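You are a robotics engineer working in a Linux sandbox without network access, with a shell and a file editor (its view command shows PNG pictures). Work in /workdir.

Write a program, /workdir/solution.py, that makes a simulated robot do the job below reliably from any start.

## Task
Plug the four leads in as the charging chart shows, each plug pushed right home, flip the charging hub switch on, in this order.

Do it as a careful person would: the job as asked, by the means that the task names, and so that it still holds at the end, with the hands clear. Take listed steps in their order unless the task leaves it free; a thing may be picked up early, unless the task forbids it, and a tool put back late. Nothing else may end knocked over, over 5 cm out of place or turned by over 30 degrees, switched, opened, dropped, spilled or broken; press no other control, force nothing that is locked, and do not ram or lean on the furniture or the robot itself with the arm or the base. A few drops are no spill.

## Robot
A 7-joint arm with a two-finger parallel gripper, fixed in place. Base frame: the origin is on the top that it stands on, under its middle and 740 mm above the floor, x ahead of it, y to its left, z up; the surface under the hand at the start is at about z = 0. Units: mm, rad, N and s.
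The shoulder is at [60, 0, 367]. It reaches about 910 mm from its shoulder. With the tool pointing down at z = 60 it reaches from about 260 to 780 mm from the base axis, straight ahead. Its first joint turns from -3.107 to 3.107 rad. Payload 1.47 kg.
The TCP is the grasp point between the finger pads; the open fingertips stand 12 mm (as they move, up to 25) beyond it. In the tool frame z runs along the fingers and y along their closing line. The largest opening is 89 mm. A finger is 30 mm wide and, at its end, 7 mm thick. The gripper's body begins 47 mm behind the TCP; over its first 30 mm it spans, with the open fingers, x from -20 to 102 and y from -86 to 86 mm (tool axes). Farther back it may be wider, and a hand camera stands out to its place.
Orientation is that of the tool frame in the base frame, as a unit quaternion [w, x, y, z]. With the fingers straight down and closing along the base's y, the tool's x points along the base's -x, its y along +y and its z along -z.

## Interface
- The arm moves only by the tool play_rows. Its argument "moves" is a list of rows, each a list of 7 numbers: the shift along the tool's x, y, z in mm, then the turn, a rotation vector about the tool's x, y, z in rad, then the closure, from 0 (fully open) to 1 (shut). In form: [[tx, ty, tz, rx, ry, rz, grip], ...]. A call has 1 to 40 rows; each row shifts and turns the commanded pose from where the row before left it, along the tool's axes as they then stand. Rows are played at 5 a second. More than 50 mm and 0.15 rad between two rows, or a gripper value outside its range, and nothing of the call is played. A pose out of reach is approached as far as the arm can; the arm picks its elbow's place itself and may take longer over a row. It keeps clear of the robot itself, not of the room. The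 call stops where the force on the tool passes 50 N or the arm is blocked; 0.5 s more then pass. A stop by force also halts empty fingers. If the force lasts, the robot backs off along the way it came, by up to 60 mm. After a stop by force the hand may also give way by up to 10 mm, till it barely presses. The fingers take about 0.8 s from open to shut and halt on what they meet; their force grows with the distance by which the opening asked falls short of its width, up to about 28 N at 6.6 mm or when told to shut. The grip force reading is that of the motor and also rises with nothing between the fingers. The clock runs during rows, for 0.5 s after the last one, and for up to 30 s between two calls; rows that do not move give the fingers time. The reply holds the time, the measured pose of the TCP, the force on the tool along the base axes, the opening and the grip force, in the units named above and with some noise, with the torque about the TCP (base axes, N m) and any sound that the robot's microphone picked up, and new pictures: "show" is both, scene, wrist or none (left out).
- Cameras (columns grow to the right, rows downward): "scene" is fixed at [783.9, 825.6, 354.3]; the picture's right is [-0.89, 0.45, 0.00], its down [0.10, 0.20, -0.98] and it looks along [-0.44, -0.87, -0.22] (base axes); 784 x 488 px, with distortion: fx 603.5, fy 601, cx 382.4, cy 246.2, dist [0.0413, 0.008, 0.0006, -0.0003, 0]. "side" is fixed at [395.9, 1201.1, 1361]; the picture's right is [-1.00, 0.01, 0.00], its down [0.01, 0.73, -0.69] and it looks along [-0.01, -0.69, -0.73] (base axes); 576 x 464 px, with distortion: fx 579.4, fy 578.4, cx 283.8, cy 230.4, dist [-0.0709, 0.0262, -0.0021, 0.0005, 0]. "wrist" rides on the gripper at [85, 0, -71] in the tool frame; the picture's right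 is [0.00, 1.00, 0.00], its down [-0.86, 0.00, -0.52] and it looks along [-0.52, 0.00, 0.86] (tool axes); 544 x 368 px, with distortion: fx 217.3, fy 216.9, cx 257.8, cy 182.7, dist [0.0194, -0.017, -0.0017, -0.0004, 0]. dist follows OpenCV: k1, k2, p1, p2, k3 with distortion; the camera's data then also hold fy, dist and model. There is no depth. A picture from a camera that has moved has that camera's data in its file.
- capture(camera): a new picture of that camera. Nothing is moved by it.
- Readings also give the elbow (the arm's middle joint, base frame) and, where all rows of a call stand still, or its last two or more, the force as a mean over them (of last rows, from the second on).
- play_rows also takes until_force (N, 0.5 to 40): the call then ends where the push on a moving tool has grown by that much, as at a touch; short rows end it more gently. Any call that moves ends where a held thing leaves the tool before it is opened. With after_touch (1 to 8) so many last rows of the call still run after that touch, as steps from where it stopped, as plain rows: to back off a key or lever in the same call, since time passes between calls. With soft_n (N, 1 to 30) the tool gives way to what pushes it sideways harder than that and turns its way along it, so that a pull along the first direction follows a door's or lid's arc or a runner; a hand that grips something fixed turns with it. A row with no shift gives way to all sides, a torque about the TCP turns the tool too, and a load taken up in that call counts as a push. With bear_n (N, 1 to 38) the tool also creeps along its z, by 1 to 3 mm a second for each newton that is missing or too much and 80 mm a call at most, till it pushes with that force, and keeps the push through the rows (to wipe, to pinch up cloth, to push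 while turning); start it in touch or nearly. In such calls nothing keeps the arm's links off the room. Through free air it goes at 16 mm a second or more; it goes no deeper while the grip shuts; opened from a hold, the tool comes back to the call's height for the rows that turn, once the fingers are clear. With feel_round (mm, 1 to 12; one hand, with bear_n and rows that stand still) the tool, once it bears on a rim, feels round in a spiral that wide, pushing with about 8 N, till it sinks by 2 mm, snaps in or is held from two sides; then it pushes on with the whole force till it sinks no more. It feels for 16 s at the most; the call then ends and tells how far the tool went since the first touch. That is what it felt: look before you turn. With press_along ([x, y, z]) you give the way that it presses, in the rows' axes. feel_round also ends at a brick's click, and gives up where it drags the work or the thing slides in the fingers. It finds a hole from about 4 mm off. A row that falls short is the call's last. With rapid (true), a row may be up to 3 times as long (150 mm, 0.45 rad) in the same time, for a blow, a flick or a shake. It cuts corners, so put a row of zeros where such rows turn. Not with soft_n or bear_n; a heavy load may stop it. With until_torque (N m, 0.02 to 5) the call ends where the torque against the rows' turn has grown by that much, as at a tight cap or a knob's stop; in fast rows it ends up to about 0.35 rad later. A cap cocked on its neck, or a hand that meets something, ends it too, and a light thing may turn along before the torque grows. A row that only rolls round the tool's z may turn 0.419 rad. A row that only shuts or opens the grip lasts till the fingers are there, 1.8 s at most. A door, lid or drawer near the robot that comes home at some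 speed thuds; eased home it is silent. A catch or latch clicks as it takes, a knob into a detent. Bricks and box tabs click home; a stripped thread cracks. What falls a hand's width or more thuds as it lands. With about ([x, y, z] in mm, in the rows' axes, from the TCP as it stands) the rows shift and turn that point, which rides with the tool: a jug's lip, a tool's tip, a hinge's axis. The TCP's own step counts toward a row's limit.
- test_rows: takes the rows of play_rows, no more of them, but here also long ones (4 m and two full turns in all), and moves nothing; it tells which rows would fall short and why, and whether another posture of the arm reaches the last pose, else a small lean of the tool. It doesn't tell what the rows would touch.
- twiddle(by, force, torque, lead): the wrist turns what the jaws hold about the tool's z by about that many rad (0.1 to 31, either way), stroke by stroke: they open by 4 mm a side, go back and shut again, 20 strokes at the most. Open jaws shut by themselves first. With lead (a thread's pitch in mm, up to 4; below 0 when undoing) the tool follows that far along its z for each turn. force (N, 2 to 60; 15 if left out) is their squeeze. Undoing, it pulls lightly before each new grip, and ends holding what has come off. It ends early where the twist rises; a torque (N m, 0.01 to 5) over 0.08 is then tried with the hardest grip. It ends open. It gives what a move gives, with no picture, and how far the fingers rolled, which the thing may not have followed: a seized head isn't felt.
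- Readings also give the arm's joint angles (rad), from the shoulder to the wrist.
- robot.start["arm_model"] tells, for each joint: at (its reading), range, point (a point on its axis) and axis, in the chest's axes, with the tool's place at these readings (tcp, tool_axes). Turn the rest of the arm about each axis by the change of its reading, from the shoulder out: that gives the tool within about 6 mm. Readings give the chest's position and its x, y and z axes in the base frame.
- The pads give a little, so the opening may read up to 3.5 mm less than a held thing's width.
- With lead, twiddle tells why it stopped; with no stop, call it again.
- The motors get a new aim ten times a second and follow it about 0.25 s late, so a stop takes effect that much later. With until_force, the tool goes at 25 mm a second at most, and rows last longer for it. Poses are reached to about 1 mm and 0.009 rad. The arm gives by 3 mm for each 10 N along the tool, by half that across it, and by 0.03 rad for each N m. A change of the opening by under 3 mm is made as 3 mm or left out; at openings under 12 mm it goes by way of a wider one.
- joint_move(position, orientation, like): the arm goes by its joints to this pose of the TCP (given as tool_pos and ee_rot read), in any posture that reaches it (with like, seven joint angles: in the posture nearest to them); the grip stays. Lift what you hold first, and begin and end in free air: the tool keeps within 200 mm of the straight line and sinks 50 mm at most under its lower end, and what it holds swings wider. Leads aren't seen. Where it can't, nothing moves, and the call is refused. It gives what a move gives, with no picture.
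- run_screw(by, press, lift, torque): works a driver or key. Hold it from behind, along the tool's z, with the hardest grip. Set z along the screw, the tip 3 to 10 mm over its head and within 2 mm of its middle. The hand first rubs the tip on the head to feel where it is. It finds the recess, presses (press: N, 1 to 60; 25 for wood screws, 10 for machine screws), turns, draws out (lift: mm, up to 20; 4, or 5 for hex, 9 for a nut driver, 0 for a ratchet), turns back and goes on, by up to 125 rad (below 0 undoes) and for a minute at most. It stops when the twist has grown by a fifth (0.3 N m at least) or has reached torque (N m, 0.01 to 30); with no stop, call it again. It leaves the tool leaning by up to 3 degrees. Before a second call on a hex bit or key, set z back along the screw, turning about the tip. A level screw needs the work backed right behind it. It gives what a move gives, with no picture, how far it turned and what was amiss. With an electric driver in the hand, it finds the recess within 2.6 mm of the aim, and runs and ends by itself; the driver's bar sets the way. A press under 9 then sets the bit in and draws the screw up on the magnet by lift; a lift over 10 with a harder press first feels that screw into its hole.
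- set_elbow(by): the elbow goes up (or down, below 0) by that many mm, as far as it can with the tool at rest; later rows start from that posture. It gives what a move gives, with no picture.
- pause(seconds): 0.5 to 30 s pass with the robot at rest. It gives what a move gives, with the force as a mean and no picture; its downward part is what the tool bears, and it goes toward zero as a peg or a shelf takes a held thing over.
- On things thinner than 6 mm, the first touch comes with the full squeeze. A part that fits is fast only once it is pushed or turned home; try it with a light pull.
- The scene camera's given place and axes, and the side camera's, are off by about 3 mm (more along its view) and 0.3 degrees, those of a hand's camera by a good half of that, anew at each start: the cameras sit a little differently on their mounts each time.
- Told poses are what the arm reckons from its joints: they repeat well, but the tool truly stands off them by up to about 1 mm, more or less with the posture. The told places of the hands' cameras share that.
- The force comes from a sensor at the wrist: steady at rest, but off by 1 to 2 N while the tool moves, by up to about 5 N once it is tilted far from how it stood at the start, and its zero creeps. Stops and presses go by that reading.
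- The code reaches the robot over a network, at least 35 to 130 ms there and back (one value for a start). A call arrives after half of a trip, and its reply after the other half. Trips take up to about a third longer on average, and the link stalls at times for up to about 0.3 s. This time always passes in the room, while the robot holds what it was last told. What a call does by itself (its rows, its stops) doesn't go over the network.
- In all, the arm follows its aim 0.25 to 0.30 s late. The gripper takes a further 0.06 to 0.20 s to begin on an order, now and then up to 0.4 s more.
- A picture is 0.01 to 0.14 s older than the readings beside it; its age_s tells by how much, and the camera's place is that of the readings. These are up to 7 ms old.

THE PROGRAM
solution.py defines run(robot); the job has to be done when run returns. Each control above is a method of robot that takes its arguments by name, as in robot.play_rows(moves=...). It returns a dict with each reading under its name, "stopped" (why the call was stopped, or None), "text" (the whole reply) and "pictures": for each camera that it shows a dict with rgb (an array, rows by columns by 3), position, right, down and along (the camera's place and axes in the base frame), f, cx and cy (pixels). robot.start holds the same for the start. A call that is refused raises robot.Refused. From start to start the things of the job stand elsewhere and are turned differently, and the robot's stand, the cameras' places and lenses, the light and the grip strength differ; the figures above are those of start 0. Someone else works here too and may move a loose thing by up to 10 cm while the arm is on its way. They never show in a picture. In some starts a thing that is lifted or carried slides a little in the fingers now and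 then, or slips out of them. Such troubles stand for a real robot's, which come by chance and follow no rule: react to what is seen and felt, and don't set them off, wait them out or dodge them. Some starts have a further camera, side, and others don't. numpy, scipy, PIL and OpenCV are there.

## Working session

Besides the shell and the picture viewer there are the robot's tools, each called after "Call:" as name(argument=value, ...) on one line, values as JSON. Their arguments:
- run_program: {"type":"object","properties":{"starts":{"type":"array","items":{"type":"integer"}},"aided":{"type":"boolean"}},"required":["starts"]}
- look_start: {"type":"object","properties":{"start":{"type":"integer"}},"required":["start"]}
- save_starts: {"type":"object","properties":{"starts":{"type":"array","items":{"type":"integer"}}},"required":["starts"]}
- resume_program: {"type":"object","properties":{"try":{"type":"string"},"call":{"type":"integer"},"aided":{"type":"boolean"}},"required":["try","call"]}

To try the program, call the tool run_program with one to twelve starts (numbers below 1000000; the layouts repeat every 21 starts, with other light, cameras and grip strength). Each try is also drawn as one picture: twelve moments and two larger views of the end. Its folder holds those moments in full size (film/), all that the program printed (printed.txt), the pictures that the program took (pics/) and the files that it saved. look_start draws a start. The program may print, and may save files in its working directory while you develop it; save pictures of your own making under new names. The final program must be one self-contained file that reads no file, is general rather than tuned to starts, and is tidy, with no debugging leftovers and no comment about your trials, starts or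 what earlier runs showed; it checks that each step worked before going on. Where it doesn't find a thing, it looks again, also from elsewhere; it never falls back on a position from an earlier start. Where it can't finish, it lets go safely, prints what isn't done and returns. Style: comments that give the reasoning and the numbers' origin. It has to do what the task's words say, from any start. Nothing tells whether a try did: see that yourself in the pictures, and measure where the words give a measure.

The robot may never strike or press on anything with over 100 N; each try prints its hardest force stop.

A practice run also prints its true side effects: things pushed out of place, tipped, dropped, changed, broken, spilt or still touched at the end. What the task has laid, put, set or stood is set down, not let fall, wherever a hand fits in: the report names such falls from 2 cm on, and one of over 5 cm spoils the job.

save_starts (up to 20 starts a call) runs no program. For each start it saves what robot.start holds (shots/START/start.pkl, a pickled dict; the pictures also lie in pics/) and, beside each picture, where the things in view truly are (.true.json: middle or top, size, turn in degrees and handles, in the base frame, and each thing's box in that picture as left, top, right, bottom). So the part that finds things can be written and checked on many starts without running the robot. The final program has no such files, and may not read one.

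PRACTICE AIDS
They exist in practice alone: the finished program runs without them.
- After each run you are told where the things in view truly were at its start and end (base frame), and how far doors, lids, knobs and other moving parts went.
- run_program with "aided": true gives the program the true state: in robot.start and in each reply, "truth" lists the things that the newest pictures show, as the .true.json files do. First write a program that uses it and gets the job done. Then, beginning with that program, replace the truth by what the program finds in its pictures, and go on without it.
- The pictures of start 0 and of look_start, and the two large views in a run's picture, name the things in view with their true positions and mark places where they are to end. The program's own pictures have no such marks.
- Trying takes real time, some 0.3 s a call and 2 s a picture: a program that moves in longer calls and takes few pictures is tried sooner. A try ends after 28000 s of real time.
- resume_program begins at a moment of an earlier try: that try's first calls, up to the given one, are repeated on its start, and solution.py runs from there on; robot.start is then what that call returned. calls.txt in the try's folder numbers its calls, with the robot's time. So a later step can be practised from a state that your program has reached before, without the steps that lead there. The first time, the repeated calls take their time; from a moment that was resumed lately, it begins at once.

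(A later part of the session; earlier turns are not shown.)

```bash
cd /workdir; cat src/g_job.py src/i_run.py
```

```text
# ---------------------------------------------------------------- getting about and looking

class Worker:
    """The arm with what it knows of the table: moves clear of things and takes pictures."""

    def __init__(self, robot):
        self.arm = Arm(robot)
        self.first_view = View(robot.start["pictures"]["wrist"])
        self.arm.camera_shift = camera_shift(self.first_view, self.arm)
        self.white = table_colour(self.first_view)
        self.station = None
        self.colours = []
        self.touches = [0.0]    # heights at which the table was felt; it is told to be at about 0

    @property
    def table(self):
        return float(np.median(self.touches))

    def look(self):
        view = self.arm.look()
        if self.colours:
            paint(view, self.white, self.colours)
        return view

    def clearance(self, poses, gap=None, held=None):
        if self.station is None:    # nothing on the table is taller than the chart, 265
            return min(place[2] for place, _ in poses) - 290
        return self.station.clearance(poses, self.arm.gap if gap is None else gap, held)

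    def swing_is_clear(self, first, last):
        """Whether the hand stays clear while the joints go evenly from one posture to the other."""
        count = int(3 + np.abs(last - first).max() / 0.12)
        poses = [self.arm.kinematics.forward(joints)[:2] for joints in np.linspace(first, last, count)]
        places = np.array([place for place, _ in poses])
        lower = places[[0, -1], 2].min()
        # The robot refuses a swing that sinks by 50 or strays by 200.
        return (places[:, 2].min() > max(min(lower - 12, 130), lower - 45)
                and np.linalg.norm(places - np.linspace(places[0], places[-1], count), axis=1).max() < 180
                and self.clearance(poses) > min(25.0, self.clearance([poses[0], poses[-1]]) - 4))

    def stops(self, first, last, splits):
        """Postures that lead from the first to the last by clear swings; None if there are none."""
        if self.swing_is_clear(first, last):
            return [last]
        kinematics = self.arm.kinematics
        halfway = (kinematics.forward(first)[0] + kinematics.forward(last)[0]) / 2
        outward = -self.station.inward if self.station else np.zeros(3)
        clear_of_foot = max(0.0, 300 - np.linalg.norm(halfway[:2])) * unit(halfway * [1, 1, 0])
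        for up, out in ((40, 30), (130, 70), (200, 130), (260, 30)) if splits else ():
            middle = kinematics.nudged((first + last) / 2, halfway + up * UP + out * outward + clear_of_foot)
            if self.clearance([kinematics.forward(middle)[:2]]) > 15:
                before = self.stops(first, middle, splits - 1)
                after = before and self.stops(middle, last, splits - 1)
                if after:
                    return before + after
        return None

    def off_foot(self, place):
        """The way along the row that leads away from the robot's foot."""
        return self.station.left * np.sign(self.station.left @ place)

    def rise(self, height):
        """Lifts the hand; near the robot's foot it also moves off, or the elbow would have to fold too far."""
        near = max(0.0, 340 - np.linalg.norm(self.arm.aim[:2]))
        self.arm.shift(height * UP + (1.2 * near * self.off_foot(self.arm.aim) if self.station else 0))

    def travel(self, place, axes, may_flip=True, joints=None):
        """Goes to a pose by the joints, so that the arm arrives in a known posture, or in the one given."""
        arm = self.arm
        goal = arm.kinematics.posture(place, axes, may_flip) if joints is None else joints
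        if goal is None or self.clearance([(place, axes)]) < 4:
            raise Trouble("out of reach")
        last = goal if goal[3] < FOLD else arm.kinematics.nudged(goal, place + 30 * UP)     # rows do the rest
        for rise in (0, 80, 110):
            if rise:
                self.rise(np.clip(450 - arm.place[2], 0, rise))
            stops = next(filter(None, (self.stops(arm.joints, last, splits) for splits in (1, 2, 3))), [])
            self.log("travel", rise, len(stops))
            with contextlib.suppress(arm.robot.Refused):    # then nothing has moved, and rows may still get there
                for stop in stops:
                    arm.take_posture(*((place, axes) if stop is goal else arm.kinematics.forward(stop)[:2]), stop)
                    if arm.stopped:
                        self.log("travel stopped", arm.stopped)
                        break
            line = [(place, axes)]
            if (stops and not arm.is_at(place, axes) and not arm.stopped
                    and self.clearance(along_path((arm.aim, arm.aim_axes), line)) > 6 and arm.reaches(line)):
                arm.move(line)
            if arm.is_at(place, axes):
                return
            self.log("not there", goal, round(self.clearance(along_path((arm.aim, arm.aim_axes), line))), getattr(arm, "why", "")[:200])
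        raise Trouble("no clear way for the arm")

    def rolls(self, place, angles):
        """Rolls about the plugs' way that ease the reach: the wrist comes nearer at far places, goes off at near ones."""
        return np.sign(self.station.left @ place) * np.sign(np.linalg.norm(place[:2]) - 450) * np.array(angles)

    def look_from(self, camera, turns):
        """A picture with the camera at a place, in the first of the hand's turns that the arm can take."""
        for axes in turns:
            try:
                self.travel(camera - axes @ CAMERA_AT, axes)
            except Trouble:
                continue
            return self.look()
        return None

    def look_at_row(self, left, out, up, lean):
        """A picture toward the row from a place in its axes."""
        camera = self.station.at(left, out, up)
        turns = [tool_frame(self.station.yaw, lean, roll) for roll in self.rolls(camera, (0, 0.3, 0.6))]
        return self.look_from(camera, turns)

    # ---- learning the station

    def find_hub(self):
        """Looks down from several places till the hub shows, then measures its ports from the front."""
        stands = [None] + [(np.array([x, y, 450.0]), yaw) for x, y in ((360, 100), (360, -120), (480, 0), (360, 300))
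                           for yaw in (-0.8, 0.3)]
        for stand in stands:
            self.station = None
            view = self.look_from(stand[0], [tool_frame(stand[1], -0.2)]) if stand else self.look()
            self.station = spot_hub(view) if view else None
            if self.station is None:
                continue
            for left, out, up in ((0, 165, 115), (50, 150, 100), (-50, 150, 130)):
                view = self.look_at_row(left, out, up, 0.5)
                measured = measure_hub(view, self.station) if view else None
                if measured:
                    self.station = measured
                    return
        raise Trouble("the hub was not found")

    def find_chart(self):
        """The chart leans behind the hub; its rows give the leads' colours and the docks' names."""
        for left, out, up in ((20, 15, 330), (-60, 25, 350), (100, 25, 350), (20, 70, 400),
                              (-140, 50, 380), (190, 50, 380)):
            view = self.look_at_row(left, out, up, 0.55)
            rows = read_chart(view, self.white) if view else None
            if rows:
                self.colours = [colour for colour, _ in rows]
                return [name for _, name in rows]
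        raise Trouble("the chart could not be read")

    def find_docks(self, names):
        """Looks along the row on both sides of the hub till every name of the chart is found on a dock."""
        seen = []
        for left, out, up in ((260, 180, 130), (-260, 155, 135), (190, 200, 150), (-190, 180, 150),
                              (330, 160, 110), (-320, 150, 110)):
            view = self.look_at_row(left, out, up, 0.5 if left > 0 else 0.33)
            seen += spot_docks(view, self.station) if view else []
            scores = np.array([[likeness(name, dock.label) for name in names] for dock in seen]).reshape(-1, len(names))
            scores = np.where(scores == scores.max(1, keepdims=True), scores, 0)
            if len(seen) and scores.max(0).min() > 0.6:     # a wrong name matches by 0.5 at most, the right one by 0.8
                docks = [seen[k] for k in scores.argmax(0)]
                if min(np.linalg.norm(a.place - b.place) for a, b in itertools.combinations(docks, 2)) > 50:
                    return docks
        raise Trouble("not all docks were found")

    def learn_station(self):
        self.find_hub()
        docks = self.find_docks(self.find_chart())
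        hub = self.station
        # All sockets are level: where the docks' rays pass that height, the row's long line is found.
        level = hub.origin[2] + SOCKET_HEIGHT
        places = [d.seen_from + (d.place - d.seen_from) * (level - d.seen_from[2]) / (d.place[2] - d.seen_from[2])
                  for d in docks]
        lefts, outs, _ = hub.local(np.array(places + [hub.origin])).T
        station = self.station = Station(hub.origin * [1, 1, 0], hub.yaw + np.arctan(np.polyfit(lefts, outs, 1)[0]))
        station.ports = [Socket(f"hub port {k + 1}", WIDE, station.at(left, 0, SOCKET_HEIGHT))
                         for k, left in enumerate(PORTS_AT)]
        station.docks = docks
        for row, (port, dock) in enumerate(zip(station.ports, docks)):
            ray = dock.place - dock.seen_from
            dock.place = dock.seen_from + ray * station.local(dock.seen_from)[1] / (ray @ station.inward)
            dock.place[2] = SOCKET_HEIGHT
            dock.name = f"the dock of chart row {row + 1}"
            port.colour = dock.colour = row

    # ---- finding the plugs

    def seated(self, socket):
        return Plug(socket.colour, socket.shape, socket.place - BODY / 2 * self.station.inward, self.station.yaw)

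    def loose_plugs(self, view, colour):
        """The lead's plugs that are not in yet, as far as the picture shows them: {socket: plug}."""
        sockets = [s for s in self.station.sockets if s.colour == colour]

        def usable(points):
            left, out, _ = np.moveaxis(self.station.local(points), -1, 0)
            off_docks = np.min([np.abs(left - self.station.local(dock.place)[0]) for dock in self.station.docks], 0)
            ok = (out > 2) | ((out > -50) & (np.abs(left) > HUB_HALF) & (off_docks > 42))     # or in a gap of the row
            for socket in sockets:
                if socket.filled:
                    shown = view.on_plane(view.pixel(self.seated(socket).middle), points[0, 0], UP)
                    ok &= np.linalg.norm(points - shown, axis=-1) > 20
            return ok

        def cost(plugs):
            found = [plug for plug in plugs if plug]
            if len(found) == 2 and np.linalg.norm(found[0].middle - found[1].middle) < 11:
                return np.inf
            return sum(plug.misfit if plug else 0.4 for plug in plugs)

        wanted = [s for s in sockets if not s.filled]
        fits = [[plug.fitted([view]) for plug in spot_plugs(view, colour, s.shape, self.table, usable)] for s in wanted]
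        options = [[plug for plug in plugs if usable(plug.middle[None, None])] + [None] for plugs in fits]
        return {s: plug for s, plug in zip(wanted, min(itertools.product(*options), key=cost)) if plug}

    def survey(self, enough):
        """The loose plugs, {socket: (plug, view)}, each as it was seen best; looks on till enough of them are sure."""
        found, sure = {}, set()
        wanted = [s for s in self.station.sockets if not s.filled]
        for left, out in ((0, 120), (0, 300), (230, 130), (-230, 120), (120, 60), (-120, 60)):
            view = self.look_at_row(left, out, 390, -0.3)
            for colour in {s.colour for s in wanted if s not in sure} if view else ():
                for socket, plug in self.loose_plugs(view, colour).items():
                    if socket not in found or plug.misfit < found[socket][0].misfit - 0.03:
                        found[socket] = plug, view
            sure = {socket for socket, (plug, _) in found.items() if plug.misfit < 0.18 and plug.shown > SHOWN}
            if enough(sure) or len(sure) == len(wanted):
                break
        return found

    def look_down_on(self, point, yaw):
        """A close picture from straight above a point, if possible with the hand turned to yaw."""
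        ways = [yaw, *(self.station.yaw + np.array([0, -1.3, -2.2, 1.2])), yaw_of(point)]
        for height, lean, way in itertools.product((190, 270, 350), (-0.3, -0.05, 0.3), ways):
            view = self.look_from(np.r_[point[:2], height], [tool_frame(way, lean)])
            if view:
                return view
        raise Trouble("no place to look from")

    def examine(self, socket, plug):
        """Finds a plug again from close above; someone may have moved it since it was seen."""
        for aside in (0, 0, 70, -70):       # from the side, the camera sees under a cable that arches over the plug
            view = self.look_down_on(plug.at(-BODY - 5) + aside * heading(plug.yaw + np.pi / 2), plug.yaw)
            fits = filter(None, (self.loose_plugs(view, socket.colour).get(socket), plug.fitted([view])))
            seen = min((fit for fit in fits if fit.shown > SHOWN), default=None,
                       key=lambda fit: fit.misfit + 0.1 * (np.linalg.norm(fit.middle - plug.middle) > 30))
            self.log("top", seen)
            if seen and np.linalg.norm(seen.middle - plug.middle) < 30:
                return self.measure(seen, view), view
            plug = seen or plug
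        raise Trouble("the plug is not where it was seen")

    def measure(self, plug, view):
        """The plug's pose with its dip, from two more pictures to either side: a bent cable may lift its rear."""
        arm, views = self.arm, [view]
        place, axes = view.tool
        for side in (1, -1):
            for aside in (95, 60):
                pose = [(place + side * aside * heading(plug.yaw + np.pi / 2), axes)]
                if self.clearance(along_path((arm.aim, arm.aim_axes), pose)) > 8 and arm.reaches(pose):
                    arm.move(pose)
                    views.append(self.look())
                    break
        tilted = plug.fitted(views, (0, 1, 2, 3, 5))
        self.log("stereo", tilted)
        if len(views) > 1 and tilted.misfit < 0.2 and abs(tilted.dip) > 0.06:   # a level plug reads 0.04 at most
            return tilted.resting(self.table, tilted.dip).fitted([view])
        return plug

    def underpass(self, plug, view, overview, length):
        """The last spot within that length where a plug's cable runs under a lead to the hub's other side; else None.

        Carried off over such a lead, the plug would hook its cable round it, and the two would pull each other taut."""
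        sides = {dock.colour: self.station.local(dock.place)[0] > 0 for dock in self.station.docks}
        others = {s.colour for s in self.station.sockets if s.filled and sides[s.colour] != sides[plug.colour]}
        close, seen_at = view, np.inf
        for spot, other in itertools.product(follow_cable([view, overview], plug, self.table, length)[::-1], others):
            if (patch_at(spot.view, other, spot.point, 6) > 0.5).sum() > 25:
                if spot.view is view:
                    close = view
                elif seen_at - spot.run > 60:       # only a close picture tells which is on top
                    close, seen_at = self.look_down_on(spot.point, spot.yaw), spot.run
                if runs_under(close, spot.point, plug.colour, other):
                    return spot._replace(view=close)
        return None

    def stands_out(self, socket, view):
        """How far a socket's plug stands out from home in a picture, None if there is none; notes if it is askew."""
        seated, view = self.seated(socket), copy.copy(view)
        # The glossy face mirrors the plug, which would make it seem longer.
        mirrored = view.pixel(socket.shape.parts[0] * [-1, 1.4, 1] @ seated.axes.T + seated.at(2))
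        view.free = cv2.fillConvexPoly(view.free.copy(), cv2.convexHull(mirrored.round().astype(np.int32)), 0.0)
        plug = seated.fitted([view])
        out, aside, _ = (seated.place - plug.place) @ seated.axes
        self.log("check", socket.name, out, aside, plug.misfit, np.degrees(wrap(plug.yaw - seated.yaw)))
        # One that has dropped to the table seems, from the camera's side, to stand out by more than its tip.
        turned = abs(wrap(plug.yaw - seated.yaw))
        if plug.misfit > 0.35 or abs(aside) > 4 or turned > 0.45 or out > socket.shape.tip + 1.5:
            return None
        socket.askew = turned > 0.1     # a cable's own spring turns a plug by up to 0.07, and this is read to 0.02
        return out


def run(robot):
    job, switched = Job(robot), False
    try:
        job.learn_station()
        switched = job.plug_all() and job.switch_on()       # the hub stays off unless every plug is home
    except (*MISHAPS, robot.Refused) as trouble:
        print(f"Stopped: {trouble}.")
    job.withdraw()
    if not switched:
        sockets = job.station.sockets if job.station else []
        missing = [f"the plug of {socket.name}" for socket in sockets if not socket.home] if sockets else ["all plugs"]
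        print("Not done: " + ", ".join(missing + ["the hub's switch"]) + ".")
```

```bash
cd /workdir; sed -n 1,340p src/h_work.py
```

```text
# ---------------------------------------------------------------- the job

ATTEMPTS = 60           # for all plugs together; each needs one, and one more for each time that it is laid out
LEAD_REACH = 370.0      # a plug can lie this far from its lead's other socket: 440 of cable, less the bends
PULL_LIMIT = 4.5        # a carry stops at this pull; a plug may come out of its socket from 5 N on
FLAT = 0.6              # a plug that lies flat is gripped to within this of its width; a turn of 5 degrees adds as much
EMPTY = 0.8             # shut on nothing the fingers read 0.4 at most; on a cable, which they squash, 1.2 or more
GRIP_PUSH = 19.0        # pushed harder than about 27 N, a plug slides in the fingers
FAR_PUSH = 13.0         # at full stretch it may slide from 17 N on, and the arm then lunges and tilts it
FULL_PUSH = 41.0        # plugs need up to 35 N and some for friction; the robot stops by itself at 50
SAG = 0.7               # a held plug hangs about this much lower than reckoned
ROLLS = (0.0, 0.25, 0.45, 0.6, 0.75)    # of the hand about a plug's axis, where it cannot reach upright
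# Where to try, left and up, when the tip meets the face: a honeycomb, as a socket takes a tip from 1.3 off.
SEARCH = ((0, 0), (0, 2), (0, -2), (-1.8, 1), (1.8, 1), (-1.8, -1), (1.8, -1),
          (0, 4), (-1.8, 3), (1.8, 3), (0, -4), (-1.8, -3), (1.8, -3))


class Job(Worker):

    # ---- taking and laying down

    def can_take(self, grasp):
        return (self.clearance([grasp.raised(0), grasp.raised(HOVER / 2)], grasp.opening) > 2
                and self.clearance([grasp.raised(HOVER)], grasp.opening) > 8
                and self.arm.kinematics.posture(*grasp.raised(HOVER)) is not None)

    def lower_fingers(self, grasp, stand_off):
        """Lowers the open fingers till they feel the table; they may end that much above it."""
        arm = self.arm
        arm.opening = grasp.opening
        arm.move([grasp.raised(HOVER), grasp.raised(45)])
        arm.move([grasp.raised(18)], until_force=3)
        self.settle(grasp.raised(16))
        arm.touch_down(21)
        felt = arm.place[2] - grasp.place[2] + grasp.table + 0.7        # the arm gives by that much at the touch
        self.log("touch", (arm.place - grasp.place) @ frame(grasp.yaw), arm.force, arm.stopped)
        if abs(felt - self.table) < 2:
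            self.touches.append(felt)
        elif felt - self.table > stand_off:
            arm.move([grasp.raised(HOVER)])
            raise Trouble("a finger landed on something")
        arm.shift(0.7 * UP)

    def shut_flat(self, grasp, high):
        """Shuts the fingers that much above the table and presses the plug down flat. Gives the tool's pose."""
        arm = self.arm
        place, axes = arm.place, arm.axes
        floor = place[2]
        if high:
            arm.shift(high * UP)
        arm.grip(0.0)
        self.log("gap", arm.gap, high)
        # The pads hold a plug as it lay, even by its corners, until it slides between them: at about 27 N.
        for force in (24, 34) if high and arm.gap > grasp.width - 2 else ():
            arm.shift(-(arm.place[2] - floor + 18) * UP, step=0.7, until_force=force)
            arm.shift(6 * UP)
            arm.touch_down(9)
            self.log("pressed", arm.gap, force, arm.place[2] - floor)
            place = np.r_[place[:2], arm.place[2] + 0.5]
            if arm.place[2] < floor + 1.5:
                break
        return place, axes

    def grip_sides(self, grasp, high):
        """Gets a plug flat between the pads and gives the tool's pose; None, with open fingers, if it won't lie so."""
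        arm = self.arm
        self.lower_fingers(grasp, 2.5)
        low, pose = (arm.place, arm.aim_axes), self.shut_flat(grasp, high)
        for _ in range(3):
            over = arm.gap - grasp.width
            if over < FLAT:
                break
            arm.grip(grasp.opening)
            arm.move([low], step=2, until_force=4)
            # Held by its corners: each mm too much is about 2.5 that one edge stands up; 2 more are left to press.
            pose = self.shut_flat(grasp, min(2.5 * over + 2, 7.0))
        if abs(arm.gap - grasp.width) < FLAT:
            return pose
        arm.move([low], step=2, until_force=2.5)
        self.let_go(grasp.opening + 2)
        return None

    def let_go(self, opening):
        self.arm.grip(opening)
        self.arm.shift(-22 * self.arm.axes[:, 2])
        self.rise(45)

    def lower_and_let_go(self, rise=0.7):
        self.arm.touch_down(self.arm.place[2] - self.table)
        self.arm.shift(rise * UP)
        self.let_go(self.arm.gap + 9)

    def lift(self, grasp, plug, view):
        """Lifts what is held; from under a lead it is first drawn out backward."""
        front = np.linalg.norm(plug.place[:2] - grasp.point[:2]) + plug.shape.tip
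        ahead = plane_grid(np.r_[plug.at(plug.shape.tip)[:2], self.table + 8], -heading(plug.yaw),
                           heading(plug.yaw + np.pi / 2), np.arange(-2, min(max(front - 10, 16), 36)), np.arange(-13, 14))
        away = (grasp.place + 6 * UP - (min(front, 45) + 12) * heading(plug.yaw), grasp.axes)
        if (view.sample(view.leads, ahead) * plug.beside(view, ahead)).sum() > 20 and self.clearance([away]) > 3:
            self.log("draw out")
            self.arm.move([away], until_force=PULL_LIMIT)
        return self.arm.shift((grasp.place[2] + CARRY - 5 - self.arm.aim[2]) * UP, until_force=PULL_LIMIT)

    def anchor(self, socket):
        """The socket that holds the other end of this socket's lead; None while that end is loose."""
        return next((s for s in self.station.sockets if s.colour == socket.colour and s.filled and s is not socket), None)

    def open_places(self, socket, plug, pivot, by_cable, least, overview):
        """Shifts and spins of the hand, best first, that bring a plug to free table with its cable straight behind it.

        Pushed back into its own cable a plug ends up tilted, so it is drawn away from a pivot on that cable.
        By the cable, the fingers hold the pivot itself and the plug is dragged along behind."""
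        station, anchor = self.station, self.anchor(socket)
        clutter = overview.leads - 0.6 * overview.layers[plug.colour] + 0.15 * (1 - overview.free)
        options = []
        for reach, way in itertools.product(least + np.array([0, 25, 50, 85, 130, 190, 260]), np.arange(16) * np.pi / 8):
            shift = reach * heading(way)
            line = (plug.middle - pivot.point + (-shift if by_cable else shift)) * [1, 1, 0]
            yaw = pivot.yaw + wrap(yaw_of(line) - pivot.yaw)
            if by_cable:
                middle, spin = pivot.point + shift + pivot.run * unit(line), yaw - pivot.yaw
                slack, taut = 2 * (pivot.run + least - np.linalg.norm(line)), (pivot.point + shift, pivot.run)
            else:
                middle, spin = plug.middle + shift, yaw - plug.yaw
                slack, taut = pivot.run + 10 - np.linalg.norm(line), (middle, 0)
            around = level_grid(np.r_[middle[:2], self.table + 2], yaw, np.arange(-36, 29, 2), np.arange(-26, 27, 2))
            (left, out, _), radius = station.local(middle), np.linalg.norm(middle[:2])
            limits = [80 - out, out - 320, 330 - radius, radius - 700]
            if anchor:      # on its own socket's side of the anchor, the cable need not cross itself again
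                start, end = station.local(anchor.place)[0], station.local(socket.place)[0]
                limits += [np.linalg.norm(taut[0] - anchor.place) + taut[1] - LEAD_REACH,
                           0.1 * (30 - np.sign(end - start) * (left - start))]
            cost = (4 * overview.sample(clutter, around).sum() + 5 * np.maximum(limits, 0).sum()
                    + 2 * max(slack, 0) + 0.2 * reach + 12 * abs(spin) + 100 * by_cable * max(abs(spin) - 1.2, 0)
                    + 150 * max(0.0, 1.0 - abs(wrap(yaw - yaw_of(middle) - 1.6))))  # the last joint's range ends there
            most = 1.6 if by_cable else 2.8
            next_grasp = Grasp(middle - 6 * heading(yaw), yaw, plug.shape.width, 3.0, self.table)
            options.append((cost, shift, np.clip(spin, -most, most), next_grasp))
        return [option[1:] for option in sorted(options, key=lambda option: option[0])]

    def lay_down(self, socket, plug, pivot, by_cable, least, overview, roll=0.0):
        """Carries what is held to a place where the plug can be taken well, rolls it if asked, and lets go."""
        arm = self.arm
        tips = arm.aim + (finger_reach(arm.gap) - 8) * arm.aim_axes[:, 2]
        for shift, spin, next_grasp in self.open_places(socket, plug, pivot, by_cable, least, overview)[:50]:
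            rolled = turn(spin * UP) @ turn(roll * heading(plug.yaw))
            over = tips + shift + rolled @ (arm.aim - tips)
            down = over - (tips[2] - self.table - 8 - 14 * abs(roll)) * UP
            # Coming down on a slope takes up the cable that was lifted, which would else arch behind the plug.
            slope = (0 if by_cable else 30) * heading(plug.yaw + spin)
            poses = [(place, rolled @ arm.aim_axes) for place in (over - slope, down + 12 * UP, down)]
            if (self.clearance(along_path((arm.aim, arm.aim_axes), poses)[1:]) > 2 and self.can_take(next_grasp)
                    and arm.reaches(poses)):
                self.log("lay down", self.station.axes @ shift, spin, roll, pivot.run)
                arm.move(poses[:2], until_force=PULL_LIMIT)
                break
        else:   #D
            self.log("no place", arm.joints, arm.why[:300])
        self.lower_and_let_go(0.7 + 4 * abs(roll))
        socket.balks = 0

    def take_anyhow(self, socket, plug, spots):
        """Shuts the fingers on the best of these (spot, cost) that they fit at; gives the grasp and its spot."""
        tilts = ((0, 0), (0.2, 0), (-0.2, 0), (0.4, 0), (-0.4, 0), (0, 0.2), (0, -0.2))
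        options, barred = [], []
        for (spot, cost), spare, flip, (lean, roll) in itertools.product(spots, (5, 3), (0, np.pi), tilts):
            if roll and (spot.run or spare > 3):        # rolled fingers don't get low enough for a cable
                continue
            low_corner = -25 * lean * heading(spot.yaw + flip)      # leaning fingers pinch with that corner only
            width = CABLE if spot.run else plug.width
            grasp = Grasp(spot.point - low_corner, spot.yaw + flip, width, spare, self.table, lean, roll)
            cost += grasp.litter(spot.view, plug) + flip + 5 - spare + 15 * abs(lean) + 30 * abs(roll)
            cost += 15 * sum(np.linalg.norm(grasp.point - tried) < 12 for tried in socket.tried)
            options.append((cost, grasp, spot))
        for cost, grasp, spot in sorted(options, key=lambda option: option[0]):
            if len(barred) > 4 or any(grasp.is_like(other) for other in barred) or not self.can_take(grasp):
                continue
            self.log("lay out", cost, round(grasp.width), np.linalg.norm(grasp.point - plug.place))
            socket.tried.append(grasp.point)
            self.arm.opening = grasp.opening
            try:
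                self.travel(*grasp.raised(HOVER))
            except Trouble:
                barred.append(grasp)
                continue
            self.lower_fingers(grasp, 7.0)
            self.arm.grip(0.0)
            self.log("gap", self.arm.gap)
            if self.holding():
                return grasp, spot
            self.let_go(grasp.opening)
            raise Trouble("the fingers caught nothing")
        raise Trouble("the hand does not fit at the plug")

    def draw_from_under(self, socket, plug, under, views):
        """Takes the cable beyond the lead that it runs under, and pulls till the plug has come through."""
        cable = follow_cable([under.view, *views], plug, self.table, under.run + 130)
        _, spot = self.take_anyhow(socket, plug, [(spot, 0.2 * spot.run) for spot in cable if spot.run > under.run + 20])
        self.arm.shift((CARRY - 5) * UP, until_force=PULL_LIMIT)
        # The plug trails from the crossing, and the lead on top of it is dragged along for a while.
        self.lay_down(socket, plug.moved(under.point - plug.middle), spot, True, 70.0, views[-1])

    def bend_anew(self, anchor):
        """Lifts a plug that is held on edge over its lead's seated end, till the cable is just taut, and brings it back.

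        A cable keeps a bend and lies with it flat. The new bend is in the plug's flat, so the plug lies flat too."""
        arm, station = self.arm, self.station
        start, foot = (arm.aim, arm.aim_axes), anchor.place - (BODY + 15) * station.inward
        ways = [unit(UP + 0.27 * heading(station.yaw + np.pi + aside)) for aside in (0, -0.7, 0.7, -1.3, 1.3)]
        for way, spin in itertools.product(sorted(ways, key=lambda way: way @ (foot - arm.aim)), (0, 0.7, -0.7)):
            poses = [(foot + length * way, turn(spin * UP) @ start[1]) for length in (280, 480)]
            if self.clearance(along_path(start, poses)) > 5 and arm.reaches(poses):
                if arm.move(poses[:1], until_force=PULL_LIMIT):
                    arm.move(poses[1:], until_force=3)
                    self.log("CAGE", arm.force, np.linalg.norm(arm.place - foot))
                    arm.move(poses[:1], until_force=PULL_LIMIT)
                arm.move([start], until_force=PULL_LIMIT)
                return

    def lay_out(self, socket, plug, view, overview):
        """Takes a plug that lies badly wherever the fingers fit, by its body or its cable, and lays it in the open."""
        cable = follow_cable([view, overview], plug, self.table, 260)
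        spots = [(Spot(plug.at(-back), plug.yaw, 0, view), 0.3 * abs(back - HOLD_AT)) for back in (HOLD_AT, 4, 12, 27)]
        spots += [(spot, 6 + 0.15 * spot.run + 40 * bool(plug.roll)) for spot in cable[1:]]
        if socket.balks > 1:    # buried or misread: dragged by any free part of its cable, it comes out of the heap
            spots += [(spot, 10 + 0.1 * spot.run) for spot in open_stretches(view, plug, self.table)]
        grasp, spot = self.take_anyhow(socket, plug, spots)
        start, gap, roll = self.arm.aim, self.arm.gap, 0.0
        rolled = not spot.run and not plug.shape.round and 8 < gap and abs(gap - plug.shape.width) > FLAT
        if rolled:
            # On edge or cornerwise: a straightened cable rights it. If not, it is rolled over, each way in turn.
            roll = (0.0, 0.7, -0.7)[socket.tumbles % 3]
            socket.tumbles += 1
        self.lift(grasp, plug, view)
        if rolled and socket.tumbles > 3 and not roll and gap < plug.shape.width and self.anchor(socket):
            self.bend_anew(self.anchor(socket))
        moved = (self.arm.aim - start) * [1, 1, 0]
        by_cable = spot.run > 80        # a shorter end of cable carries its plug stiffly
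        run = spot.run + (190 if rolled else 100)
        if by_cable:
            pivot = spot._replace(point=spot.point + moved)
        else:
            last = min(cable or [Spot(plug.middle, plug.yaw, 0, view)], key=lambda spot: abs(spot.run - run))
            lost = max(spot.run + 70 - last.run, 0)     # out of sight, the cable is taken to go straight on
            pivot = Spot(last.point - lost * heading(last.yaw), last.yaw, last.run + lost, view)
        self.lay_down(socket, plug.moved(moved), pivot, by_cable, 90.0 if rolled else 45.0, overview, roll)

    def put_back(self, socket, held, overview):
        """Lays a held plug on free table, to be taken afresh."""
        arm = self.arm
        if arm.gap < 3:
            return self.let_go(held.shape.width + 9)
        arm.shift((self.table + CARRY - held.front(arm)[2]) * UP, until_force=PULL_LIMIT)
        plug = held.plug(arm)
        upright = held.tool_pose(plug.place, frame(plug.yaw))
        for out in (0, 60, 120, 180):       # a hand that is rolled to reach far has to come nearer first
            pose = upright[0] - out * unit(plug.place * [1, 1, 0]), upright[1]
            if self.clearance([pose]) > 2 and arm.reaches([pose]):
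                arm.move([pose], until_force=PULL_LIMIT)
                break
        plug = held.plug(arm)
        anchor = self.anchor(socket)
        behind = plug.at(-140) if anchor is None else (plug.at(-140) + anchor.place - 120 * self.station.inward) / 2
        line = (plug.middle - behind) * [1, 1, 0]
        pivot = Spot(behind, plug.yaw + wrap(yaw_of(line) - plug.yaw), np.linalg.norm(line), overview)
        self.lay_down(socket, plug, pivot, False, 0.0, overview)

    # ---- carrying and pushing home

    def before(self, socket, held, out, left=0.0, up=0.0, roll=0.0):
        """The tool's pose with the plug's tip that far out from its socket."""
        front = socket.place + np.array([left, out + held.shape.tip, up + self.table + SAG]) @ self.station.axes
        return held.tool_pose(front, frame(self.station.yaw, roll))

    def route(self, socket, held, start):
        """A clear way for the arm from the lifted plug to its socket, with the roll and the tip's last distance."""
        short = wrap(self.station.yaw - yaw_of(start[1] @ held.axes[:, 0]))
        # The last joint turns against the yaw; where its range ends, the hand goes round the long way.
        sweeps = sorted((short, short - np.sign(short) * 2 * np.pi),
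                        key=lambda sweep: max(abs(self.arm.joints[6] - sweep), 3.0))
        cramped = bool(np.linalg.norm(socket.place[:2]) < 330)  # there the camera comes close to the robot's foot
        rolls = self.rolls(socket.place, ROLLS if held.shape.round else ROLLS[:1])
        detours = [-wide * self.station.inward for wide in (0, 70, 140)] + [90 * self.off_foot(socket.place)] * cramped
        for sweep, roll, out in itertools.product(sweeps, rolls, (10, 6, 3) if cramped else (10,)):
            over = self.before(socket, held, out if cramped else out + 4, up=CARRY - SOCKET_HEIGHT, roll=roll)
            ends = [over, self.before(socket, held, out, roll=roll)]
            half = turn(sweep / 2 * UP) @ start[1]
            for by in detours:
                poses = [(start[0] + by, start[1]), ((start[0] + over[0]) / 2 + by, half), (over[0] + by, over[1])] + ends
                if self.clearance(along_path(start, poses[:-1]), held.shape.width, held.points()) < 4:
                    continue
                if self.arm.reaches([start] + poses + [self.before(socket, held, -held.shape.tip - 22, roll=roll)]):
                    self.log("route", np.degrees(sweep), roll, out, self.station.axes @ by)
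                    return poses, roll, out
        raise Trouble("no way to the socket")

    def settle(self, pose):
        """Moves till the measured pose is the one asked for: pushes leave the robot's aim a little off."""
        arm = self.arm
        arm.move([pose], step=10)
        for _ in range(2):
            miss = pose[0] - arm.place
            if np.linalg.norm(miss) < 0.8:
                break
            arm.shift(0.7 * miss)

    def push(self, limit, play, give_up):
        """Pushes inward in small steps till the snap or the limit, then eases off; yields to side loads by up to play.

        A plug that is 4 degrees off jams, and the stretched arm sags and twists by as much: each step makes that good."""
        arm, inward, rest = self.arm, self.station.inward, self.arm.force
        across = self.station.axes[[0, 2]]
        # The arm gives by 0.3 mm for each newton at 500 from its shoulder, and by the lever's square elsewhere.
        gain = 0.2 * min(np.linalg.norm((arm.place - arm.kinematics.points[1])[:2]) / 500, 1.1) ** 2
        first, first_axes, aim_axes = arm.place, arm.axes, arm.aim_axes
        arm.shift(22 * inward, step=2, until_force=4)
        for _ in range(22):
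            force, stray = arm.force - rest, across @ (arm.place - first)
            push = -force @ inward
            self.log("  push", round(self.station.local(arm.place)[1], 1), self.station.axes @ force, stray, arm.sounds)
            if arm.heard("snap") or push > limit or give_up(push):
                break
            give = np.clip(gain * across @ force, -play - stray, play - stray)
            arm.move([(arm.aim + 2.5 * inward + np.clip(give, -1.0, 1.0) @ across,
                       arm.aim_axes @ turn(0.7 * turn_between(arm.axes, first_axes)))])
        arm.move([(arm.place, aim_axes)], step=8)
        for _ in range(8):      # a push that is left over would throw the hand forward as the fingers open
            if (rest - arm.force) @ inward < 5:
                break
            arm.shift(-4 * inward)

    def enter(self, socket, held, roll, out):
        """Gets the tip into its socket, trying round it where it meets the face, and pushes as the grip allows.

        Gives the tool's pose for taking the plug again."""
        arm, station = self.arm, self.station
        # The stiff arm near its base has to yield to the socket; the stretched one does, and has to be kept in line.
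        limit, plays = (GRIP_PUSH, (3.0, 3.0)) if socket.is_near else (FAR_PUSH, (1.5, 0.3))
```

```bash
cd /workdir; sed -n 341,670p src/h_work.py
```

```text
        def depth():
            return (held.front(arm) - socket.place) @ station.inward + held.shape.tip

        def stuck(push):    # a tip that has entered goes on by 2 mm or more as the push grows to 11 N
            depths.append(depth())
            return depths[-1] > held.shape.tip + 3 or (push > 11 and not entered())

        def entered():
            return arm.heard("snap") or depths[-1] > min(depths[0] + 1.3, 2.5)

        for left, up in SEARCH:
            self.settle(self.before(socket, held, min(out, 6), left, up, roll))
            arm.sounds, depths = "", []
            self.log("try", left, up, self.station.local(arm.place)[1] + depth())
            self.push(limit, plays[0], stuck)
            if entered():
                if not arm.heard("snap"):   # easing off has freed the side loads that jam a plug
                    self.log("caught")
                    self.push(limit + 2, plays[1], stuck)
                # The hand may have slid along the plug, so its own place counts only near the reckoned one.
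                place, axes = self.before(socket, held, -held.shape.tip, left, up, roll)
                place = place + np.clip(station.axes @ (arm.place - place), -1.5, 1.5) @ station.axes
                return place - 2 * station.inward + 3 * axes[:, 2], axes    # off the face, and deeper for a sure hold
        self.settle(self.before(socket, held, out, roll=roll))
        raise Trouble("the tip did not find its socket")

    def push_from_behind(self, socket):
        """Pushes a plug that sticks in its socket by its shoulders, with the fingers either side of the cable."""
        arm, station = self.arm, self.station
        behind = socket.place + self.table * UP - (socket.shape.tip + BODY + 5 + FINGER_HALF) * station.inward
        arm.grip(socket.shape.width + 9)
        for roll, lean in itertools.product(self.rolls(socket.place, ROLLS), (0.06, LEAN, -0.08)):
            axes = tool_frame(station.yaw, lean, roll)
            place = behind - (finger_reach(0) - 7.5) * axes[:, 2]
            if np.linalg.norm(place - arm.place) > 55:
                try:
                    self.travel(place + 55 * UP, axes)
                except Trouble:
                    continue
            if arm.reaches([(place - 3 * station.inward, axes), (place + 40 * station.inward, axes)]):
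                break
        else:
            raise Trouble("no room behind the plug")
        self.log("behind", roll, lean)
        arm.move([(place, axes)], until_force=6)
        self.settle((place, axes))
        arm.grip(7.0)       # the strain relief is 7 thick at the body
        arm.sounds = ""
        arm.shift(22 * station.inward, step=2, until_force=3)
        arm.move([(arm.place - station.inward, axes)])
        arm.grip(0.0)       # fingers that are not shut hard get prised open by the shoulders
        self.log("on the relief", arm.gap, station.local(arm.place)[1])
        if arm.gap > 9.5:
            raise Trouble("the fingers did not get behind the plug")
        self.push(FULL_PUSH, 0.0, lambda push: arm.gap > 9.5 or station.local(arm.place)[1] < BODY + FINGER_HALF - 6)

    def check_hold(self, held):
        """Makes sure that the plug sits in the fingers as it did; gives the picture."""
        arm = self.arm
        for again in range(3):
            if again:       # what lies behind the plug may have misled the last picture
                step = 8 * UP - 30 * self.station.inward
                is_clear = self.clearance([(arm.aim + step, arm.aim_axes)]) > 4
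                arm.shift(step if is_clear else 10 * UP, until_force=PULL_LIMIT)
            view = self.look()
            slide = held.slide(view)
            self.log("slide", slide, arm.gap)
            # A plug that sits well shows its ends within 4 pixels of these offsets, whatever the light.
            if np.abs(slide - [-0.7, -1.3]).max() < 5 and arm.gap > held.shape.width - 3:
                return view
        raise Trouble("the plug has slipped")

    def pick_up(self, socket, plug, view):
        """Takes a plug for plugging in; None if it does not lie well for that."""
        arm = self.arm
        grasps = [Grasp(plug.at(-HOLD_AT), plug.yaw, plug.shape.width, spare, self.table) for spare in (5.0, 3.0)]
        litter = [grasp.litter(view, plug) for grasp in grasps]
        self.log("litter", np.array(litter))
        grasp = grasps[1] if litter[0] > litter[1] + 3 else grasps[0]
        bearable = 25 if socket.tumbles else 10     # a plug that lies cornerwise shows beyond its outline
        if min(litter) > bearable or plug.misfit > 0.3 or plug.roll or not self.can_take(grasp):
            return None
        arm.opening = grasp.opening
        try:
            self.travel(*grasp.raised(HOVER), may_flip=socket.is_near)
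        except Trouble:
            return None
        again = plug.fitted([self.look()])
        self.log("hover", again)
        if again.misfit > 0.4 or np.linalg.norm(again.middle - plug.middle) > 12:
            raise Trouble("the plug has been moved")
        # The slanting view shifts a raised plug along its length, so that comes from the view from above.
        rise = (again.place - plug.place) @ heading(plug.yaw)
        if rise > 4:
            return None
        high = bool(plug.dip) * (plug.at(-HOLD_AT)[2] - self.table - plug.shape.height / 2 + 1)
        plug = again.moved(-rise * heading(plug.yaw)).resting(self.table, 0.0)
        for lean in (LEAN, LEAST_LEAN):
            grasp = Grasp(plug.at(-HOLD_AT), plug.yaw, plug.shape.width, grasp.spare, self.table, lean)
            with contextlib.suppress(Trouble):      # the lean is fixed by the grasp, so the way is planned before it
                self.route(socket, Held(plug, grasp.place, grasp.axes), grasp.raised(CARRY - 5))
                break
        else:
            return None
        pose = self.grip_sides(grasp, high)
        if pose is None:
            return None
        self.lift(grasp, plug, view)
        return Held(plug, *pose)

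    def plug_in(self, socket, plug, overview):
        arm = self.arm
        plug, view = self.examine(socket, plug)
        # While the lead's other end is loose, that end comes through by itself from under what lies farther off.
        under = socket.drawn < 3 and self.underpass(plug, view, overview, 330 if self.anchor(socket) else 130)
        if under:
            self.log("under", under.run, self.station.local(under.point))
            socket.drawn += 1
            return self.draw_from_under(socket, plug, under, [view, overview])
        held = None if socket.balks % 3 == 2 else self.pick_up(socket, plug, view)     # twice in vain: lay it elsewhere
        if held is None:
            socket.failures += 1
            return self.lay_out(socket, plug, view, overview)
        self.held = held    #D
        try:
            self.check_hold(held)
            lifted, socket.posture = (arm.aim, arm.aim_axes), arm.joints
            poses, roll, out = self.route(socket, held, lifted)
            if not arm.move(poses, until_force=PULL_LIMIT):
                self.log(arm.stopped, arm.force)
                raise Trouble("the lead is caught")
            view = self.check_hold(held)
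            # Seen between the fingers the socket's side offset is exact; its height is better known from the table.
            seen = spot_socket(view, self.station, socket, 4.5)
            aside = 0.0 if seen is None else np.clip((seen - socket.place) @ self.station.left, -2.5, 2.5)
            self.log("seen", None if seen is None else self.station.axes @ (seen - socket.place))
            socket.place = socket.place + aside * self.station.left
            place, axes = self.enter(socket, held, roll, out)
        except Trouble:
            self.put_back(socket, held, overview)
            raise
        socket.filled, socket.latched, socket.pushes = True, False, 0
        socket.way = [lifted, *poses[:-1], (place + 28 * UP, axes), (place, axes)]
        self.finish(socket, arm.heard("snap"))
        if not socket.home:
            self.finish(socket)
        if not socket.home and socket.jams < 4:
            self.take_out(socket, held, overview)

    def finish(self, socket, snapped=False):
        """Pushes a plug that sticks in its socket right home, unless it has snapped in already, and leaves it."""
        try:
            if not snapped:
                socket.pushes += 1
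                self.push_from_behind(socket)
            if socket.latched and not self.arm.heard("snap"):
                # It only looked short: the row's ends may stand 3 nearer than they were seen from afar.
                socket.place = socket.place - 1.5 * self.station.inward
            socket.home = socket.latched = socket.latched or self.arm.heard("snap")
            self.log("finish", socket.name, socket.home)
        finally:
            self.let_go(socket.shape.width + 9)
            self.arm.sounds = ""

    def take_again(self, socket, spare):
        """Shuts the fingers on a plug in its socket. They come the way that it came, which the arm is known to manage."""
        arm = self.arm
        self.travel(*socket.way[0], joints=socket.posture)
        arm.grip(socket.shape.width + 2 * spare)
        if arm.move(socket.way[1:], until_force=PULL_LIMIT):
            arm.grip(0.0)
            if abs(arm.gap - socket.shape.width) < 3:
                return
        self.let_go(socket.shape.width + 2 * spare)
        raise Trouble("the fingers did not get round the plug")

    def square_up(self, socket):
        """Straightens a plug that sits askew between the pads, and presses it against its seat once more."""
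        socket.squarings += 1
        self.take_again(socket, 10.0)
        self.push(12.0, 0.0, lambda push: False)
        self.let_go(socket.shape.width + 9)

    def take_out(self, socket, held, overview):
        """Draws a plug that has jammed short of home out again, and lays it down to be taken afresh."""
        arm = self.arm
        socket.jams += 1
        self.take_again(socket, 4.5)
        rest, stretch = arm.force, 12 if socket.is_near else 40     # what the arm gives under a pull of 25 N
        arm.shift(-(socket.shape.tip + stretch) * self.station.inward, step=2)
        self.log("taken out", arm.gap, arm.sounds, arm.force, arm.stopped)
        # If the pull lasts or the plug slides out of the fingers, it has latched unheard.
        socket.filled = socket.latched = (arm.force - rest) @ self.station.inward > 8 or arm.gap < socket.shape.width - 3
        if socket.filled:
            arm.move([(arm.place, arm.aim_axes)], step=8)
            return self.let_go(socket.shape.width + 9)
        self.put_back(socket, held, overview)

    # ---- the whole job

    def check(self, sockets):
        """Looks down on plugs that should be in, and notes those that are out or not right home."""
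        for group in ([s for s in sockets if s in self.station.ports],
                      [s for s in sockets if self.station.local(s.place)[0] > HUB_HALF],
                      [s for s in sockets if self.station.local(s.place)[0] < -HUB_HALF]):
            if not group:
                continue
            left = self.station.local(np.mean([s.place for s in group], 0))[0]
            views = (self.look_at_row(left - back * np.sign(left), out, up, 0.0)
                     for back, out, up in ((0, 125, 200), (60, 130, 220), (120, 140, 260)))
            outs = {}
            for view in filter(None, views):
                outs.update({socket: self.stands_out(socket, view) for socket in group})
                group = [socket for socket in group if outs[socket] is None or outs[socket] > 3.5]
                if not group:
                    break
            for socket, out in outs.items():
                if socket in group:
                    socket.filled, socket.home = out is not None, False

    def next_plug(self, last):
        """Goes lead by lead, those next to the row first, since later cables pass over them.

        The hub's end goes first: that is the shorter way, and it doesn't take a cable across itself."""
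        sockets = self.station.sockets
        begun = [s for s in sockets if not s.filled and s.failures < 5 and last and s.colour == last.colour]
        found = self.survey(lambda sure: bool(begun) and sure.issuperset(begun))
        if not found:
            raise Trouble("no loose plug is in sight")

        def cost(socket):
            plug, view = found[socket]
            litter = Grasp(plug.at(-HOLD_AT), plug.yaw, plug.shape.width, 3.0, self.table).litter(view, plug)
            row = plane_grid(self.station.at(0, -8, HUB_TOP), self.station.left, self.station.inward,
                             np.arange(-380, 380, 2.0), np.arange(0, 8, 2.0))
            draped = (view.sample(view.layers[socket.colour], row) > 0.8).sum() > 3
            lead = [found[s][0] for s in found if s.colour == socket.colour]
            ahead = [self.station.axes @ (other.middle - socket.place) for other in lead if other is not plug]
            buries = any(abs(left) < 45 and out < 130 for left, out, _ in ahead)    # its cable would cover the other plug
            return (0.5 * min(litter, 100) + 100 * plug.misfit + 30 * max(socket.failures - 4, 0) - 100 * draped
                    - 200 * (socket in begun) - 30 * (socket in self.station.ports) + 60 * buries
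                    + 0.6 * np.mean([self.station.local(other.middle)[1] for other in lead]))

        socket = min(found, key=cost)
        self.log("next", socket.name, {s.name[-7:]: round(cost(s)) for s in found})
        return socket, *found[socket]

    def holding(self):
        return self.arm.opening == 0 and self.arm.gap > EMPTY

    def plug_all(self):
        """True once all eight plugs have snapped home and are seen to be so."""
        sockets, last = self.station.sockets, None
        self.arm.grip(WIDE.width + 10)
        for _ in range(ATTEMPTS):
            socket = None
            try:
                if self.arm.heard("pop") or all(s.home for s in sockets):
                    self.arm.sounds = ""
                    self.check([s for s in sockets if s.filled])
                short = [s for s in sockets if s.filled and not s.home and s.pushes < 6]
                askew = [s for s in sockets if s.home and s.askew and s.squarings < 2]
                if short:
                    self.check(short[:1])
                    if short[0].filled:
                        self.finish(short[0])
                elif not all(s.filled for s in sockets):
                    socket, plug, overview = self.next_plug(last)
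                    last = socket
                    self.plug_in(socket, plug, overview)
                elif askew:
                    self.square_up(askew[0])
                else:
                    break
            except (*MISHAPS, self.arm.robot.Refused):
                self.log("TROUBLE", __import__("traceback").format_exc())
                if socket:
                    socket.failures += 1
                    socket.balks += 1
                if self.holding():
                    self.lower_and_let_go()
        return all(s.home for s in sockets)

    def rocker_shown(self):
        """How many pixels of the red rocker the camera sees."""
        view = self.look()
        tint = chroma(cv2.GaussianBlur(view.rgb, (0, 0), 0.7), self.white)
        red = (np.abs(np.angle(tint)) < 0.25) & (np.abs(tint) > 0.45)
        corners = np.array(list(itertools.product((-14, 14), (-18, 18), (-8, 4)))) + SWITCH_AT
        shown = inside(view.pixel(corners @ self.station.axes + self.station.origin), np.argwhere(red)[:, ::-1]) > 0
        self.log("rocker", shown.sum())
        return shown.sum()

    def switch_on(self):
        """Presses the rocker's raised near end down with the edge of the shut fingers; True once it stays down."""
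        arm = self.arm
        arm.grip(0.0)
        axes = tool_frame(self.station.yaw, 0.4)
        place = self.station.at(*SWITCH_AT + [0, 9, 1 + self.table]) - axes @ [FINGER_HALF, 0, finger_reach(0)]
        clear = place + 60 * UP - 40 * self.station.inward, axes
        self.travel(*clear)
        off = self.rocker_shown()
        for out in (0, 2, -1.5, 3.5):       # pressing this end again can never switch it off
            arm.move([(place + 15 * UP, axes)])
            self.settle((place + 5 * UP - out * self.station.inward, axes))
            arm.sounds, rest = "", arm.force[2]
            arm.shift(-10 * UP, step=0.5, until_force=1.5)
            touch = arm.place[2]
            for _ in range(24):
                push, sunk = arm.force[2] - rest, touch - arm.place[2]
                self.log("switch", self.station.axes @ (arm.place - place), arm.force, arm.sounds)
                # Its end sinks by 3 and clicks on the way; it may need 35 N. At its stop the push grows again.
                if push > 40 or (push > 8 and sunk > 1.5 and arm.heard("click")):
                    break
                arm.shift(-1.2 * UP)
            arm.move([(place + 15 * UP, axes), clear])
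            if self.rocker_shown() > 1.15 * off:   # tipped toward the camera, it shows 30 % more
                return True
        return False

    def withdraw(self):
        """Sets down what is held and takes the hand clear of everything."""
        if self.holding():
            self.lower_and_let_go()
        if self.arm.place[2] < 200:
            self.rise(200 - self.arm.place[2])
```

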